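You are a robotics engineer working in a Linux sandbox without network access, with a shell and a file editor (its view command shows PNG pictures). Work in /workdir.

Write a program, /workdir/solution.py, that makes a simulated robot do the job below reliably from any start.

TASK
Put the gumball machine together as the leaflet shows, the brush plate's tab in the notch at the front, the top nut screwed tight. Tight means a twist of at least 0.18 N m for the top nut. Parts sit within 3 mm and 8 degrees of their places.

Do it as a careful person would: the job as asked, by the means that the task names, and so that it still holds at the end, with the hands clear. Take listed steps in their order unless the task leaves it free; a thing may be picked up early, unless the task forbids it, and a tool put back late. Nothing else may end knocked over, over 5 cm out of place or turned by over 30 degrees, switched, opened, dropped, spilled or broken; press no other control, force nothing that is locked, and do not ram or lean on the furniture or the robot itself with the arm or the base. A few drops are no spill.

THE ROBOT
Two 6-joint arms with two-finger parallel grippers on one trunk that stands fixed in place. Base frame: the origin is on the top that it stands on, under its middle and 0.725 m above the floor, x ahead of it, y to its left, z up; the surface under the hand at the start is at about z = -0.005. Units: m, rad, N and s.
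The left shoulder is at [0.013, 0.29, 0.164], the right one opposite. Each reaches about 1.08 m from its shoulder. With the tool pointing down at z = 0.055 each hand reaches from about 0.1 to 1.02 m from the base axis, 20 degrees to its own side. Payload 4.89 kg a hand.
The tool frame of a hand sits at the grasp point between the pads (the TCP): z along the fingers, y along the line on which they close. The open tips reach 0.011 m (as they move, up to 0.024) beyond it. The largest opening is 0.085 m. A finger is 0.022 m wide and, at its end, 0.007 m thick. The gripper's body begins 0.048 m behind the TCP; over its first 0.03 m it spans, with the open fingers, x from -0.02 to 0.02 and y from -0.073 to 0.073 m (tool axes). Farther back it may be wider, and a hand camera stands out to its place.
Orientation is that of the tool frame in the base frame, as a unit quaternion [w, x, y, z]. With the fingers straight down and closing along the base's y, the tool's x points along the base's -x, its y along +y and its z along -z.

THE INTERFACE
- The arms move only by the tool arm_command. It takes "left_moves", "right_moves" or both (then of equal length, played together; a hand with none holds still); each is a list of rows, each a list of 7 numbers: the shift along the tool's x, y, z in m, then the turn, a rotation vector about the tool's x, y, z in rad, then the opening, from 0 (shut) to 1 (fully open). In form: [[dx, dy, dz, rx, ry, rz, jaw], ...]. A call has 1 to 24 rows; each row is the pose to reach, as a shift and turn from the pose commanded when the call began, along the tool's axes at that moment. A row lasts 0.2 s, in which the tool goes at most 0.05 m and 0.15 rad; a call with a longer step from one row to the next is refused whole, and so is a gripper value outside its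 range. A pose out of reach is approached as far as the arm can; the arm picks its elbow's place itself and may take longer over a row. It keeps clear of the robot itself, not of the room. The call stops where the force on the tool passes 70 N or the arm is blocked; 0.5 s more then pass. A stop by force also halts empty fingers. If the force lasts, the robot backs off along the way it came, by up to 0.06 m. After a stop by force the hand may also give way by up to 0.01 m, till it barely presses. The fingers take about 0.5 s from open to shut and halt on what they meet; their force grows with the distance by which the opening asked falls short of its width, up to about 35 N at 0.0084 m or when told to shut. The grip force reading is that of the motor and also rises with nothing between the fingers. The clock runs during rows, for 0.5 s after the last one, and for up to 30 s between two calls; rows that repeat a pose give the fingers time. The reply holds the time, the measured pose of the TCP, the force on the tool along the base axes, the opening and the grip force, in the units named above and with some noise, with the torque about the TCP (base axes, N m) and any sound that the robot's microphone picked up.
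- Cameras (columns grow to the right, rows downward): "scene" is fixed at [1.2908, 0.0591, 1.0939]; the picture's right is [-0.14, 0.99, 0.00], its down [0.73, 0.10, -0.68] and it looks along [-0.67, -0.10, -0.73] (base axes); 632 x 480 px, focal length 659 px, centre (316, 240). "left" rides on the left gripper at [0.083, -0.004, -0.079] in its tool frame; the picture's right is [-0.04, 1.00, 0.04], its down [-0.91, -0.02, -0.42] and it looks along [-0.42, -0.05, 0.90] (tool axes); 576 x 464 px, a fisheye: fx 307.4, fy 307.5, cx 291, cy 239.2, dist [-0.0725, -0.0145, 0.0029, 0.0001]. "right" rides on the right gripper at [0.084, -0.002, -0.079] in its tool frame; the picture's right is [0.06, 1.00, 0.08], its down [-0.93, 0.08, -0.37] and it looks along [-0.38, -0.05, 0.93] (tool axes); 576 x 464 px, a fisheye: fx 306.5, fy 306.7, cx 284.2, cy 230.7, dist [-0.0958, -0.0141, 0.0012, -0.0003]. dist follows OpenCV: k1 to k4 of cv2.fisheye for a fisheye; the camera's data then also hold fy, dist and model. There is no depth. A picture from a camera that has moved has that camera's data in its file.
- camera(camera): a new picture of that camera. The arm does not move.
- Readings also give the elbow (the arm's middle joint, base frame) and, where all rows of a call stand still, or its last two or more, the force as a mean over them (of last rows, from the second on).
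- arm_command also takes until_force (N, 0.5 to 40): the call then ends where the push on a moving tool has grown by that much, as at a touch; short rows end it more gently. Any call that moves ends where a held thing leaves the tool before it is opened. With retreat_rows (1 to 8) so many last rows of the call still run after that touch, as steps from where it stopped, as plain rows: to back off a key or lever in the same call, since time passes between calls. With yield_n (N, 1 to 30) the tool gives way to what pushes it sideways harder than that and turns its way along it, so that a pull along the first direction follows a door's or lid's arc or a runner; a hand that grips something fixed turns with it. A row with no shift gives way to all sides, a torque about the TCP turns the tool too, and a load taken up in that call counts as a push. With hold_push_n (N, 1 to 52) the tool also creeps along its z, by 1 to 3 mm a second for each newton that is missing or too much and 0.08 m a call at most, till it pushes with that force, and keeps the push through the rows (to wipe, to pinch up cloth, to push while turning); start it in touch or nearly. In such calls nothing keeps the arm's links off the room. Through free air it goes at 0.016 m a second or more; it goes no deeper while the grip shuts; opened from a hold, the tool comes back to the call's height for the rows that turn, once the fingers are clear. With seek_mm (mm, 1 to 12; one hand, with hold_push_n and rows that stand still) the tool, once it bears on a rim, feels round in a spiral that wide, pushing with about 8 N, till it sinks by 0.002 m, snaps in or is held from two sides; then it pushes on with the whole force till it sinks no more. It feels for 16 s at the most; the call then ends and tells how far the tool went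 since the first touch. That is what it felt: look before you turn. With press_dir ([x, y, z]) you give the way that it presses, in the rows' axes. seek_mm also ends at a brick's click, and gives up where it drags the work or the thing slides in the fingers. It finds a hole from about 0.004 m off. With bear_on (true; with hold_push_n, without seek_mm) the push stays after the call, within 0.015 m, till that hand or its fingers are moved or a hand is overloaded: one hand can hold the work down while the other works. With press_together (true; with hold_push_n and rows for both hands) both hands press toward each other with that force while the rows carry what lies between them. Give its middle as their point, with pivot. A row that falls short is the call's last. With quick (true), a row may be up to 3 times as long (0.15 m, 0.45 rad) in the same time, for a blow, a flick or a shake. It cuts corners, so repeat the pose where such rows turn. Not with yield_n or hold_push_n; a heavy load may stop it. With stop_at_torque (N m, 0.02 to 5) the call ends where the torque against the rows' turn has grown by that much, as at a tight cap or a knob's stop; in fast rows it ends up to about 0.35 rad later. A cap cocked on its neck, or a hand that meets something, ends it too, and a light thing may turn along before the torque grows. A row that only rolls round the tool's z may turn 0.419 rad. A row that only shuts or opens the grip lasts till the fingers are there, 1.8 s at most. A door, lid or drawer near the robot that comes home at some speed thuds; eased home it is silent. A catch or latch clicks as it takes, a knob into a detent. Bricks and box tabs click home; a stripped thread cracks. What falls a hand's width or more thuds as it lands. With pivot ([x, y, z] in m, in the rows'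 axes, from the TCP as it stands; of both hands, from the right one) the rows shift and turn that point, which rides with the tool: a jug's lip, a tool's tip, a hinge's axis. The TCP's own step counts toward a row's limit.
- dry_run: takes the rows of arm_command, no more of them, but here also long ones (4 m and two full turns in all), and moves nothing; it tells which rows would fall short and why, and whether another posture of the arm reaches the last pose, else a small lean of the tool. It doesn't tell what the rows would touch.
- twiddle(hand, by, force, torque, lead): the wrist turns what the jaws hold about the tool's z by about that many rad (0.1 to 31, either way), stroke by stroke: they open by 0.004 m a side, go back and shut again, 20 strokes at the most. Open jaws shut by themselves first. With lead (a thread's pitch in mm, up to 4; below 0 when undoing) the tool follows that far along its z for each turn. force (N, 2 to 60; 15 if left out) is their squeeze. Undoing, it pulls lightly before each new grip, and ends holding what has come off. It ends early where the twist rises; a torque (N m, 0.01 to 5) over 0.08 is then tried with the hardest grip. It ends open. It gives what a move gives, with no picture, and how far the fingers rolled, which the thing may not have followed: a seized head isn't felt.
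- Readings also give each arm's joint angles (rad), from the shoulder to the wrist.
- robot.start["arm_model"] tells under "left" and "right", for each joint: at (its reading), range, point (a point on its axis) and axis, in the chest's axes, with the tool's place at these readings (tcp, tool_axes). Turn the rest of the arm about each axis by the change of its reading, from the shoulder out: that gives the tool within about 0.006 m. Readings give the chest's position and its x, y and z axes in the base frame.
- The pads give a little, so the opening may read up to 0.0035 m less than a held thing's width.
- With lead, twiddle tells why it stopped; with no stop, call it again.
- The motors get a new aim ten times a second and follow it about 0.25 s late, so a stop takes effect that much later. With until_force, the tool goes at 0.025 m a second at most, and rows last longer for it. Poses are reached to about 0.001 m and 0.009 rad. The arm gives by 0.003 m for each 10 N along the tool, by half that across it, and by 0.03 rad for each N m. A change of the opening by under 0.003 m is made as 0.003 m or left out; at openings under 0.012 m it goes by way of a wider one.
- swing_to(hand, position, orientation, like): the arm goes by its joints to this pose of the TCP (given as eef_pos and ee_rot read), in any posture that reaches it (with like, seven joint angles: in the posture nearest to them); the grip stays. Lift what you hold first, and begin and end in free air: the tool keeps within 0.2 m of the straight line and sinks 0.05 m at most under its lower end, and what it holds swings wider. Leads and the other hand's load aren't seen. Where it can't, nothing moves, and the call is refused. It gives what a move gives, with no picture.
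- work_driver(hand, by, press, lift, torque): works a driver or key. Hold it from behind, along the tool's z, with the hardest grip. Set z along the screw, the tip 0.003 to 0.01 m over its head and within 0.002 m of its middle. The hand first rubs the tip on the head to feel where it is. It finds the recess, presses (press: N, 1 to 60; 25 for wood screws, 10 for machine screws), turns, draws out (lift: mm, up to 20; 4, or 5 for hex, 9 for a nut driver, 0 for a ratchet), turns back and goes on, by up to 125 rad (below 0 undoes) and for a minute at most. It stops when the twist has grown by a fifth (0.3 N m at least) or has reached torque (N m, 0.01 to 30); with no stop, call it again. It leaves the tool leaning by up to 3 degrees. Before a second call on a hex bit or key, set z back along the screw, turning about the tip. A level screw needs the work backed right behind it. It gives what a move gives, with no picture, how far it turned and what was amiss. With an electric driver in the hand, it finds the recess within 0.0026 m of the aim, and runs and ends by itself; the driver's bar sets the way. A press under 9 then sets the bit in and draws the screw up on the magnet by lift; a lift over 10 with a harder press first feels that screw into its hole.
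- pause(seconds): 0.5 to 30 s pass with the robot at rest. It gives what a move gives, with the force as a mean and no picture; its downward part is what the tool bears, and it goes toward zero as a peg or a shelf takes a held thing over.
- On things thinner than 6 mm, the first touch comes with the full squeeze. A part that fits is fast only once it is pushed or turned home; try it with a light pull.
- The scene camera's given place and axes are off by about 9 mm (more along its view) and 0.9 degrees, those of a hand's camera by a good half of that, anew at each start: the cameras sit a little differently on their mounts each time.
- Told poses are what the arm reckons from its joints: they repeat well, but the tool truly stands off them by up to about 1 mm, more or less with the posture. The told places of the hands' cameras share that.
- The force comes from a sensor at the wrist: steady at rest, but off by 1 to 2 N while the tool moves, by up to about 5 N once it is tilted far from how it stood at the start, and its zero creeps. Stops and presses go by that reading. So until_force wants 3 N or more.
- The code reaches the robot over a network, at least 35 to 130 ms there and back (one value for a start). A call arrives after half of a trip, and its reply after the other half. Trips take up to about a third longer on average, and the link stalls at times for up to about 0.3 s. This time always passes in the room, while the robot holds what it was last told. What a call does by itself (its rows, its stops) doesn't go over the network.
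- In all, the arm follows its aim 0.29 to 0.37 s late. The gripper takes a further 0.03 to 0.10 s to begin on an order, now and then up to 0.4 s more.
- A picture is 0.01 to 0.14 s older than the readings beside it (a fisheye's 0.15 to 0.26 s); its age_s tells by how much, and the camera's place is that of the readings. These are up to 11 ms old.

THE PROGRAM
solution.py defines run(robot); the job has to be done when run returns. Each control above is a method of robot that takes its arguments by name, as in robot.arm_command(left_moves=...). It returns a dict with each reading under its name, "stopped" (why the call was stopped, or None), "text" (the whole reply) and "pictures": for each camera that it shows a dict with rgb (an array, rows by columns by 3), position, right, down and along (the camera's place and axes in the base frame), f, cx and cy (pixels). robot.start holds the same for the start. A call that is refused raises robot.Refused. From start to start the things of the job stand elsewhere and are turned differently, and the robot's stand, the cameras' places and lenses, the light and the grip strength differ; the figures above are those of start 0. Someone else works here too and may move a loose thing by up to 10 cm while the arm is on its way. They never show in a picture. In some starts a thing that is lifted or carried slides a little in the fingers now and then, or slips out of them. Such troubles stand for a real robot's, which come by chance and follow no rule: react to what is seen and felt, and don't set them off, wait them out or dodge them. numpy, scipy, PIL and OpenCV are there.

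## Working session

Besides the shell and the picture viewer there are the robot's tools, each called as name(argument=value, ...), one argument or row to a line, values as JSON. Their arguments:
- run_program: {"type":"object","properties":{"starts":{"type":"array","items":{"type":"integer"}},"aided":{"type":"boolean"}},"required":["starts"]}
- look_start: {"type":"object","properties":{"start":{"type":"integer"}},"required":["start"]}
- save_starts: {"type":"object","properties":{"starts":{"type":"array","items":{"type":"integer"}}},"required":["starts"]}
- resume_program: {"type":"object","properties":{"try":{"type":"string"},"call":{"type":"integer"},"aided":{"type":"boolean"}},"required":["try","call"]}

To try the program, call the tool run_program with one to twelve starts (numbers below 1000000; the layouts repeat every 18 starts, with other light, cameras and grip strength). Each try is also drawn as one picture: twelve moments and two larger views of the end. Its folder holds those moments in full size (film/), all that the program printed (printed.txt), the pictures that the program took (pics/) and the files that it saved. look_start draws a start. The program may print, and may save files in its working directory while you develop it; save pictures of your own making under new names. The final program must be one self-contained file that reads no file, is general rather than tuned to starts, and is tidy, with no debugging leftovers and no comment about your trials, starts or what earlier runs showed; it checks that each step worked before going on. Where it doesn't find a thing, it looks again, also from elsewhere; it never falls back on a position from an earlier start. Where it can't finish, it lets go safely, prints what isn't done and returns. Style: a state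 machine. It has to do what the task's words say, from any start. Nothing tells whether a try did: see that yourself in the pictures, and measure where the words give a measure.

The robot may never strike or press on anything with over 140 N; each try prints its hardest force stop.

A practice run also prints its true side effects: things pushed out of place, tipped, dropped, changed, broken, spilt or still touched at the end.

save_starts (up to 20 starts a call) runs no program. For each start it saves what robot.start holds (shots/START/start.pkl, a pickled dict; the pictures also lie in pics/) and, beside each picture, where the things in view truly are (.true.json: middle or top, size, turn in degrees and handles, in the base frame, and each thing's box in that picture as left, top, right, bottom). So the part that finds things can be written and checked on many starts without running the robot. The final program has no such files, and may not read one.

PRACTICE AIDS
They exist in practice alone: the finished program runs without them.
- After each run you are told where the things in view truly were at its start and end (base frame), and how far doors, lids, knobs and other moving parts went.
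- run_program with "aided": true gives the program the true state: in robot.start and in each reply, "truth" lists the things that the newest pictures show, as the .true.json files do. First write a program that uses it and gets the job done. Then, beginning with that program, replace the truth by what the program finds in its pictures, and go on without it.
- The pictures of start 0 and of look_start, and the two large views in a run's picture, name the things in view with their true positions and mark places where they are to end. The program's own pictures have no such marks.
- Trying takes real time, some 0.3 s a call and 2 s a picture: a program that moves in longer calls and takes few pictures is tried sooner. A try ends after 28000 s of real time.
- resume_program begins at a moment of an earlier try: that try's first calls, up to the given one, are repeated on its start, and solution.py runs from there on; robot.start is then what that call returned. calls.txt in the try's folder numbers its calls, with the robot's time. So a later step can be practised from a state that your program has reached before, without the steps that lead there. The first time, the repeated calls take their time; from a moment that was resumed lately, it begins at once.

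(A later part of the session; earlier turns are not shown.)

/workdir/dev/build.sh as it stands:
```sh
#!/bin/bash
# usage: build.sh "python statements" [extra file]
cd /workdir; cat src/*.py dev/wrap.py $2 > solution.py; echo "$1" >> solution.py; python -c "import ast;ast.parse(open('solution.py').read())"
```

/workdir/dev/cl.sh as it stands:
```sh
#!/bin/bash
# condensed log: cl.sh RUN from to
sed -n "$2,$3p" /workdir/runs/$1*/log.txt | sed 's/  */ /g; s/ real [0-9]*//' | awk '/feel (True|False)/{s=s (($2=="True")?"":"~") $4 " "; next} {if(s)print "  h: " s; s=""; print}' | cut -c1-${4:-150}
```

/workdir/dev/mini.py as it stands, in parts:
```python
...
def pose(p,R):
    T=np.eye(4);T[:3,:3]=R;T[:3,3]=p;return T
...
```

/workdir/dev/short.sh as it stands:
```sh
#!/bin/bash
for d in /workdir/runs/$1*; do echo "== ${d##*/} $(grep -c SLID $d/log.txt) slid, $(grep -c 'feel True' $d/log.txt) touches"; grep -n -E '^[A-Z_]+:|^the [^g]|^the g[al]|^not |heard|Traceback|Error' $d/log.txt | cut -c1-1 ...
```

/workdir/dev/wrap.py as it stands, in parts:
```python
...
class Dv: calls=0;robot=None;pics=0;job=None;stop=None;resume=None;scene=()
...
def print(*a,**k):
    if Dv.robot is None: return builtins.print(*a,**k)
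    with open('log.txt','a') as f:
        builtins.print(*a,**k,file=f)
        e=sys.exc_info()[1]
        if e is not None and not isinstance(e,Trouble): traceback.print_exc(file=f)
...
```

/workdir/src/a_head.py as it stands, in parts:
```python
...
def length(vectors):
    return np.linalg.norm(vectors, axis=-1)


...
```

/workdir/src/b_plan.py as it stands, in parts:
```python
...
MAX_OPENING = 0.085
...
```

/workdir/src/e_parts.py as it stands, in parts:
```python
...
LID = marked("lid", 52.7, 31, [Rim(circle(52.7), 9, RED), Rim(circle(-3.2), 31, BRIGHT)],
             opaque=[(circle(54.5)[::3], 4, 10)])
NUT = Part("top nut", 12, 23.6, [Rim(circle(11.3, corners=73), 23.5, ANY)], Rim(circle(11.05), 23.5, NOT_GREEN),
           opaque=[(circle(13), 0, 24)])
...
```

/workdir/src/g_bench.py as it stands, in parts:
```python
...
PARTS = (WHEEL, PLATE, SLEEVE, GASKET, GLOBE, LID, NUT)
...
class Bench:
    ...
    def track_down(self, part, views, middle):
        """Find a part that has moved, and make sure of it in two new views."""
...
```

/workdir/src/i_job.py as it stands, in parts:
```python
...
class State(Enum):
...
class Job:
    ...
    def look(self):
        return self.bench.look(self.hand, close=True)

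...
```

run_program(
  starts=[786,794,795,796,797,798,799,800,801,802],
  aided=true,
)

```text
start 786: the program ran to its end; ended at 1356 s after 558 calls; force stops 0; side effects: none; picture: runs/105_start786/film.png
truly, at the start (base frame, m): candy wheel middle [0.253, 0.481, 0.013], turned 106.0 degrees; brush plate middle [0.22, 0.115, 0.008], turned -93.0 degrees; rod sleeve middle [0.36, 0.407, 0.04], turned 86.0 degrees; gasket middle [0.245, 0.655, 0.003], turned -143.0 degrees; globe middle [0.198, -0.024, 0.057], turned 178.0 degrees; gumball machine lid middle [0.42, 0.256, 0.015], turned 175.0 degrees; top nut middle [0.319, 0.195, 0.011], turned -151.0 degrees; thumb nut middle [0.41, -0.24, 0.012], turned 148.0 degrees; leaflet middle [0.562, 0.599, 0.141], turned -85.0 degrees; thumb nut middle [0.43, -0.293, 0.012], turned -171.0 degrees; gumball machine base middle [0.274, 0.303, 0.114], turned -79.0 degrees
truly, at the end (base frame, m): candy wheel middle [0.28, 0.304, 0.085], turned 54.0 degrees; brush plate middle [0.264, 0.301, 0.091], turned -81.0 degrees; rod sleeve middle [0.28, 0.304, 0.14], turned 65.0 degrees; gasket middle [0.28, 0.305, 0.075], turned 142.0 degrees; globe middle [0.28, 0.302, 0.137], turned -117.0 degrees; gumball machine lid middle [0.28, 0.303, 0.204], turned 177.0 degrees; top nut middle [0.28, 0.304, 0.231], turned 108.0 degrees

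start 794: the program ran to its end; ended at 995 s after 416 calls; force stops 0; side effects: none; picture: runs/105_start794/film.png
truly, at the start (base frame, m): candy wheel middle [0.556, -0.26, 0.014], turned 133.0 degrees; brush plate middle [0.311, -0.02, 0.008], turned -138.0 degrees; rod sleeve middle [0.516, -0.037, 0.043], turned -104.0 degrees; gasket middle [0.782, -0.4, 0.003], turned 8.0 degrees; globe middle [0.165, 0.069, 0.062], turned -151.0 degrees; gumball machine lid middle [0.503, -0.401, 0.016], turned 33.0 degrees; top nut middle [0.267, -0.283, 0.012], turned -42.0 degrees; leaflet middle [0.361, -0.572, 0.131], turned 146.0 degrees; gumball machine base middle [0.381, -0.187, 0.124], turned 163.0 degrees
truly, at the end (base frame, m): candy wheel middle [0.38, -0.193, 0.092], turned 162.0 degrees; brush plate middle [0.386, -0.177, 0.098], turned 163.0 degrees; rod sleeve middle [0.379, -0.194, 0.152], turned -119.0 degrees; gasket middle [0.381, -0.193, 0.081], turned 22.0 degrees; globe middle [0.38, -0.193, 0.148], turned 165.0 degrees; gumball machine lid middle [0.38, -0.193, 0.221], turned 65.0 degrees; top nut middle [0.38, -0.193, 0.251], turned -108.0 degrees

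start 795: the program ran to its end; ended at 1125 s after 439 calls; force stops 0; side effects: none; picture: runs/105_start795/film.png
truly, at the start (base frame, m): candy wheel middle [0.448, -0.024, 0.009], turned 105.0 degrees; brush plate middle [0.268, -0.093, 0.004], turned 116.0 degrees; rod sleeve middle [0.361, -0.319, 0.036], turned 82.0 degrees; gasket middle [0.667, -0.366, -0.001], turned -10.0 degrees; globe middle [0.151, 0.087, 0.054], turned 31.0 degrees; gumball machine lid middle [0.563, -0.269, 0.011], turned 130.0 degrees; top nut middle [0.141, -0.203, 0.007], turned -49.0 degrees; leaflet middle [0.329, -0.608, 0.121], turned 141.0 degrees; gumball machine base middle [0.366, -0.188, 0.112], turned 162.0 degrees
truly, at the end (base frame, m): candy wheel middle [0.365, -0.195, 0.082], turned 42.0 degrees; brush plate middle [0.37, -0.18, 0.088], turned 162.0 degrees; rod sleeve middle [0.365, -0.195, 0.138], turned 114.0 degrees; gasket middle [0.366, -0.194, 0.072], turned 13.0 degrees; globe middle [0.364, -0.196, 0.135], turned -25.0 degrees; gumball machine lid middle [0.365, -0.195, 0.203], turned 135.0 degrees; top nut middle [0.365, -0.195, 0.232], turned 144.0 degrees

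start 796: the program ran to its end; ended at 943 s after 393 calls; force stops 0; side effects: none; picture: runs/105_start796/film.png
truly, at the start (base frame, m): candy wheel middle [0.716, -0.394, 0.008], turned -66.0 degrees; brush plate middle [0.785, -0.167, 0.003], turned -48.0 degrees; rod sleeve middle [0.495, -0.259, 0.036], turned -133.0 degrees; gasket middle [0.699, -0.649, -0.002], turned 154.0 degrees; globe middle [0.542, 0.045, 0.054], turned -3.0 degrees; gumball machine lid middle [0.555, -0.48, 0.01], turned -31.0 degrees; top nut middle [0.689, -0.059, 0.006], turned 88.0 degrees; gumball machine base middle [0.63, -0.251, 0.113], turned 41.0 degrees; thumb nut middle [0.503, 0.286, 0.007], turned -40.0 degrees; scrap tray middle [0.707, 0.275, 0.007], turned 116.0 degrees; thumb nut middle [0.529, 0.345, 0.007], turned -26.0 degrees
truly, at the end (base frame, m): candy wheel middle [0.625, -0.246, 0.083], turned 41.0 degrees; brush plate middle [0.637, -0.258, 0.089], turned 41.0 degrees; rod sleeve middle [0.626, -0.246, 0.14], turned -124.0 degrees; gasket middle [0.627, -0.246, 0.072], turned 174.0 degrees; globe middle [0.625, -0.246, 0.136], turned -33.0 degrees; gumball machine lid middle [0.626, -0.246, 0.206], turned 30.0 degrees; top nut middle [0.626, -0.246, 0.235], turned -127.0 degrees; leaflet middle [0.271, -0.487, 0.124], turned 79.0 degrees

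start 797: the program ran to its end; ended at 891 s after 358 calls; force stops 0; side effects: none; picture: runs/105_start797/film.png
truly, at the start (base frame, m): candy wheel middle [0.668, -0.478, 0.012], turned 141.0 degrees; brush plate middle [0.293, -0.071, 0.007], turned 40.0 degrees; rod sleeve middle [0.536, 0.017, 0.038], turned 91.0 degrees; gasket middle [0.685, -0.123, 0.002], turned -39.0 degrees; globe middle [0.151, 0.11, 0.056], turned 91.0 degrees; gumball machine lid middle [0.537, -0.339, 0.014], turned 11.0 degrees; top nut middle [0.251, -0.171, 0.01], turned 138.0 degrees; leaflet middle [0.376, -0.553, 0.137], turned 146.0 degrees; gumball machine base middle [0.393, -0.158, 0.111], turned 164.0 degrees
truly, at the end (base frame, m): candy wheel middle [0.392, -0.164, 0.082], turned 163.0 degrees; brush plate middle [0.397, -0.149, 0.088], turned 163.0 degrees; rod sleeve middle [0.392, -0.164, 0.136], turned 77.0 degrees; gasket middle [0.393, -0.163, 0.072], turned -39.0 degrees; globe middle [0.392, -0.164, 0.133], turned 48.0 degrees; gumball machine lid middle [0.391, -0.164, 0.198], turned 37.0 degrees; top nut middle [0.392, -0.164, 0.225], turned 24.0 degrees; gumball machine base middle [0.394, -0.158, 0.111], turned 164.0 degrees; thumb nut middle [-0.16, 0.113, 0.012], turned 31.0 degrees; thumb nut middle [-0.117, 0.075, 0.012], turned 68.0 degrees; thumb nut middle [-0.213, 0.161, 0.012], turned 86.0 degrees; leaflet middle [-0.395, 0.054, 0.137], turned 140.0 degrees; scrap tray middle [-0.017, 0.221, 0.011], turned 130.0 degrees

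start 798: the program ran to its end; ended at 853 s after 350 calls; force stops 0; side effects: none; picture: runs/105_start798/film.png
truly, at the start (base frame, m): candy wheel middle [0.766, -0.24, 0.008], turned 168.0 degrees; brush plate middle [0.643, 0.028, 0.003], turned -16.0 degrees; rod sleeve middle [0.778, -0.092, 0.034], turned 170.0 degrees; gasket middle [0.573, -0.559, -0.002], turned 88.0 degrees; globe middle [0.666, 0.158, 0.052], turned -12.0 degrees; gumball machine lid middle [0.606, -0.377, 0.01], turned 14.0 degrees; top nut middle [0.443, -0.095, 0.006], turned 174.0 degrees; leaflet middle [0.291, -0.401, 0.123], turned 91.0 degrees; gumball machine base middle [0.623, -0.177, 0.108], turned 103.0 degrees; thumb nut middle [0.512, 0.372, 0.008], turned -56.0 degrees; scrap tray middle [0.664, 0.387, 0.006], turned 75.0 degrees
truly, at the end (base frame, m): candy wheel middle [0.617, -0.178, 0.078], turned -137.0 degrees; brush plate middle [0.632, -0.174, 0.085], turned 103.0 degrees; rod sleeve middle [0.618, -0.178, 0.133], turned 165.0 degrees; gasket middle [0.617, -0.178, 0.069], turned 108.0 degrees; globe middle [0.616, -0.178, 0.13], turned -41.0 degrees; gumball machine lid middle [0.617, -0.178, 0.196], turned 51.0 degrees; top nut middle [0.617, -0.178, 0.223], turned -144.0 degrees; leaflet middle [0.291, -0.401, 0.123], turned 91.0 degrees

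start 799: the program ran to its end; ended at 988 s after 400 calls; force stops 0; side effects: none; picture: runs/105_start799/film.png
truly, at the start (base frame, m): candy wheel middle [0.471, 0.114, 0.008], turned -160.0 degrees; brush plate middle [0.107, 0.06, 0.003], turned -89.0 degrees; rod sleeve middle [0.38, -0.009, 0.034], turned -150.0 degrees; gasket middle [-0.02, -0.168, -0.002], turned -37.0 degrees; globe middle [0.569, 0.221, 0.051], turned -57.0 degrees; gumball machine lid middle [0.207, 0.298, 0.01], turned 108.0 degrees; top nut middle [0.388, 0.221, 0.006], turned -72.0 degrees; thumb nut middle [0.528, 0.587, 0.008], turned -75.0 degrees; scrap tray middle [0.639, 0.536, 0.007], turned 38.0 degrees; thumb nut middle [0.573, 0.626, 0.008], turned -80.0 degrees
truly, at the end (base frame, m): candy wheel middle [0.269, 0.092, 0.078], turned -138.0 degrees; brush plate middle [0.284, 0.095, 0.084], turned 101.0 degrees; rod sleeve middle [0.269, 0.092, 0.132], turned -133.0 degrees; gasket middle [0.27, 0.093, 0.068], turned -54.0 degrees; globe middle [0.268, 0.092, 0.128], turned -49.0 degrees; gumball machine lid middle [0.269, 0.092, 0.194], turned 89.0 degrees; top nut middle [0.269, 0.092, 0.221], turned 180.0 degrees

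start 800: the program ran to its end; ended at 930 s after 397 calls; force stops 0; side effects: none; picture: runs/105_start800/film.png
truly, at the start (base frame, m): candy wheel middle [0.16, 0.651, 0.004], turned -121.0 degrees; brush plate middle [0.198, 0.315, -0.001], turned -176.0 degrees; rod sleeve middle [0.257, 0.852, 0.031], turned -130.0 degrees; gasket middle [0.159, 0.846, -0.006], turned -106.0 degrees; globe middle [0.158, 0.148, 0.049], turned -172.0 degrees; gumball machine lid middle [0.34, 0.686, 0.006], turned 154.0 degrees; top nut middle [0.342, 0.241, 0.002], turned 68.0 degrees; thumb nut middle [0.404, -0.049, 0.004], turned 157.0 degrees; thumb nut middle [0.415, -0.099, 0.004], turned -180.0 degrees; scrap tray middle [0.241, -0.058, 0.004], turned -83.0 degrees; thumb nut middle [0.406, -0.164, 0.004], turned 179.0 degrees; leaflet middle [0.593, -0.246, 0.122], turned -91.0 degrees; leaflet middle [0.568, 0.791, 0.122], turned -104.0 degrees; clamp plate middle [0.404, -0.273, -0.002], turned -91.0 degrees
truly, at the end (base frame, m): candy wheel middle [0.266, 0.474, 0.077], turned -110.0 degrees; brush plate middle [0.252, 0.48, 0.083], turned -112.0 degrees; rod sleeve middle [0.266, 0.474, 0.133], turned -156.0 degrees; gasket middle [0.265, 0.474, 0.067], turned -107.0 degrees; globe middle [0.266, 0.473, 0.129], turned -84.0 degrees; gumball machine lid middle [0.266, 0.474, 0.198], turned 139.0 degrees; top nut middle [0.265, 0.474, 0.226], turned -54.0 degrees; gumball machine base middle [0.259, 0.476, 0.107], turned -112.0 degrees

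start 801: the program ran to its end; ended at 889 s after 356 calls; force stops 0; side effects: none; picture: runs/105_start801/film.png
truly, at the start (base frame, m): candy wheel middle [0.321, -0.019, 0.006], turned -38.0 degrees; brush plate middle [0.539, -0.08, 0.0], turned 128.0 degrees; rod sleeve middle [0.531, -0.503, 0.035], turned 107.0 degrees; gasket middle [0.701, -0.483, -0.005], turned 106.0 degrees; globe middle [0.203, 0.046, 0.054], turned 154.0 degrees; gumball machine lid middle [0.552, -0.335, 0.008], turned -60.0 degrees; top nut middle [0.26, -0.27, 0.004], turned 37.0 degrees; leaflet middle [0.394, -0.552, 0.118], turned 133.0 degrees; gumball machine base middle [0.408, -0.214, 0.115], turned 140.0 degrees
truly, at the end (base frame, m): candy wheel middle [0.404, -0.22, 0.083], turned -97.0 degrees; brush plate middle [0.415, -0.207, 0.089], turned 140.0 degrees; rod sleeve middle [0.404, -0.219, 0.142], turned 143.0 degrees; gasket middle [0.404, -0.22, 0.072], turned 136.0 degrees; globe middle [0.403, -0.219, 0.139], turned 109.0 degrees; gumball machine lid middle [0.404, -0.22, 0.211], turned -45.0 degrees; top nut middle [0.404, -0.219, 0.241], turned -66.0 degrees; scrap tray middle [0.071, 0.189, 0.004], turned 122.0 degrees

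start 802: the program ran to its end; ended at 976 s after 389 calls; force stops 0; side effects: none; picture: runs/105_start802/film.png
truly, at the start (base frame, m): candy wheel middle [0.824, -0.325, 0.015], turned -128.0 degrees; brush plate middle [0.696, 0.003, 0.009], turned -176.0 degrees; rod sleeve middle [0.416, -0.477, 0.045], turned -154.0 degrees; gasket middle [0.637, -0.533, 0.004], turned -130.0 degrees; globe middle [0.738, 0.166, 0.065], turned 2.0 degrees; gumball machine lid middle [0.581, -0.351, 0.017], turned -46.0 degrees; top nut middle [0.466, 0.051, 0.013], turned -118.0 degrees; leaflet middle [0.274, -0.419, 0.135], turned 86.0 degrees; gumball machine base middle [0.623, -0.164, 0.129], turned 32.0 degrees; thumb nut middle [0.502, 0.376, 0.013], turned -6.0 degrees; scrap tray middle [0.66, 0.365, 0.012], turned 94.0 degrees
truly, at the end (base frame, m): candy wheel middle [0.62, -0.158, 0.096], turned 153.0 degrees; brush plate middle [0.63, -0.173, 0.103], turned 30.0 degrees; rod sleeve middle [0.62, -0.159, 0.158], turned -114.0 degrees; gasket middle [0.619, -0.159, 0.084], turned -85.0 degrees; globe middle [0.62, -0.159, 0.154], turned -22.0 degrees; gumball machine lid middle [0.62, -0.159, 0.23], turned -23.0 degrees; top nut middle [0.62, -0.158, 0.261], turned 110.0 degrees; leaflet middle [0.274, -0.419, 0.135], turned 86.0 degrees; gumball machine base middle [0.623, -0.164, 0.129], turned 32.0 degrees
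```

```bash
cd /workdir && cp bak/solution_102.py solution.py; dev/short.sh 105; sed -n '280,470p' runs/102_start786/calls.txt | awk '{printf "%s:%d:%s ", $1,$2,substr($4,1,1)}'
```

```text
== 105_start786 3 slid, 33 touches
15:CARRY: the candy wheel slipped out of the fingers
62:    ! 130 heard: thud
64:CARRY: the brush plate slipped out of the fingers
83:    ! 167 heard: thud
85:CARRY: the brush plate slipped out of the fingers
256:the top nut is not where it was
270:SET_DOWN: the right arm fell short
== 105_start794 5 slid, 19 touches
173:GRASP: the top nut has slid in the fingers
== 105_start795 2 slid, 15 touches
174:GRASP: the top nut slipped out of the fingers
186:GRASP: the fingers did not close on the top nut
== 105_start796 1 slid, 18 touches
91:the gasket is not where it was
== 105_start797 2 slid, 19 touches
== 105_start798 2 slid, 14 touches
== 105_start799 1 slid, 14 touches
41:CARRY: the brush plate slipped out of the fingers
== 105_start800 0 slid, 39 touches
== 105_start801 2 slid, 19 touches
== 105_start802 0 slid, 15 touches
280:580:a 281:581:a 282:582:a 283:584:a 284:586:a 285:586:c 286:588:a 287:588:c 288:591:a 289:591:c 290:595:a 291:595:c 292:598:a 293:598:c 294:601:a 295:601:c 296:604:a 297:604:c 298:606:a 299:606:c 300:608:a 301:609:a 302:612:a 303:613:a 304:613:c 305:614:a 306:616:a 307:616:c 308:620:a 309:624:a 310:624:c 311:625:a 312:625:c 313:627:a 314:627:c 315:628:a 316:633:a 317:635:a 318:636:a 319:637:a 320:638:a 321:640:a 322:640:c 323:643:a 324:643:c 325:646:a 326:646:c 327:652:a 328:653:c 329:655:a 330:655:c 331:657:a 332:658:a 333:661:a 334:662:a 335:662:c 336:663:a 337:665:a 338:665:c 339:668:a 340:669:c 341:670:a 342:674:a 343:675:a 344:677:a 345:679:a 346:683:a 347:686:a 348:691:a 349:691:c 350:693:a 351:693:c 352:696:a 353:696:c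 354:700:a 355:700:c 356:703:a 357:703:c 358:708:a 359:708:c 360:715:a 361:715:c 362:721:a 363:721:c 364:729:a 365:729:c 366:737:a 367:737:c 368:748:a 369:748:c 370:759:a 371:764:a 372:764:c 373:773:a 374:773:c 375:783:a 376:787:a 377:787:c 378:798:a 379:802:a 380:803:c 381:812:a 382:812:c 383:821:a 384:821:c 385:824:a 386:824:c 387:830:a 388:830:c 389:836:a 390:836:c 391:848:a 392:848:c 393:859:a 394:859:c 395:872:a 396:872:c 397:881:a 398:881:c 399:892:a 400:897:a 401:897:c 402:908:a 403:912:a 404:912:c 405:924:a 406:928:a 407:929:c 408:939:a 409:939:c 410:949:a 411:949:c 412:959:a 413:959:c 414:970:a 415:970:c 416:981:a 417:981:c 418:992:a 419:992:c 420:1002:a 421:1002:c 422:1013:a 423:1013:c 424:1024:a 425:1027:a 426:1028:c 427:1032:a 428:1036:a 429:1040:a 430:1040:c 431:1051:a 432:1051:c 433:1055:a 434:1058:a 435:1061:a 436:1062:c 437:1070:a 438:1076:a 439:1076:c 440:1077:a 441:1079:a 442:1082:a 443:1084:a 444:1085:a 445:1091:a 446:1094:a 447:1094:c 448:1096:a 449:1100:a 450:1101:a 451:1102:a 452:1104:a 453:1107:a 454:1107:c 455:1112:a 456:1113:c 457:1122:a 458:1122:c 459:1127:a 460:1132:a 461:1132:c 462:1140:a 463:1145:a 464:1145:c 465:1148:a 466:1148:c 467:1151:a 468:1151:c 469:1154:a 470:1154:c 
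```

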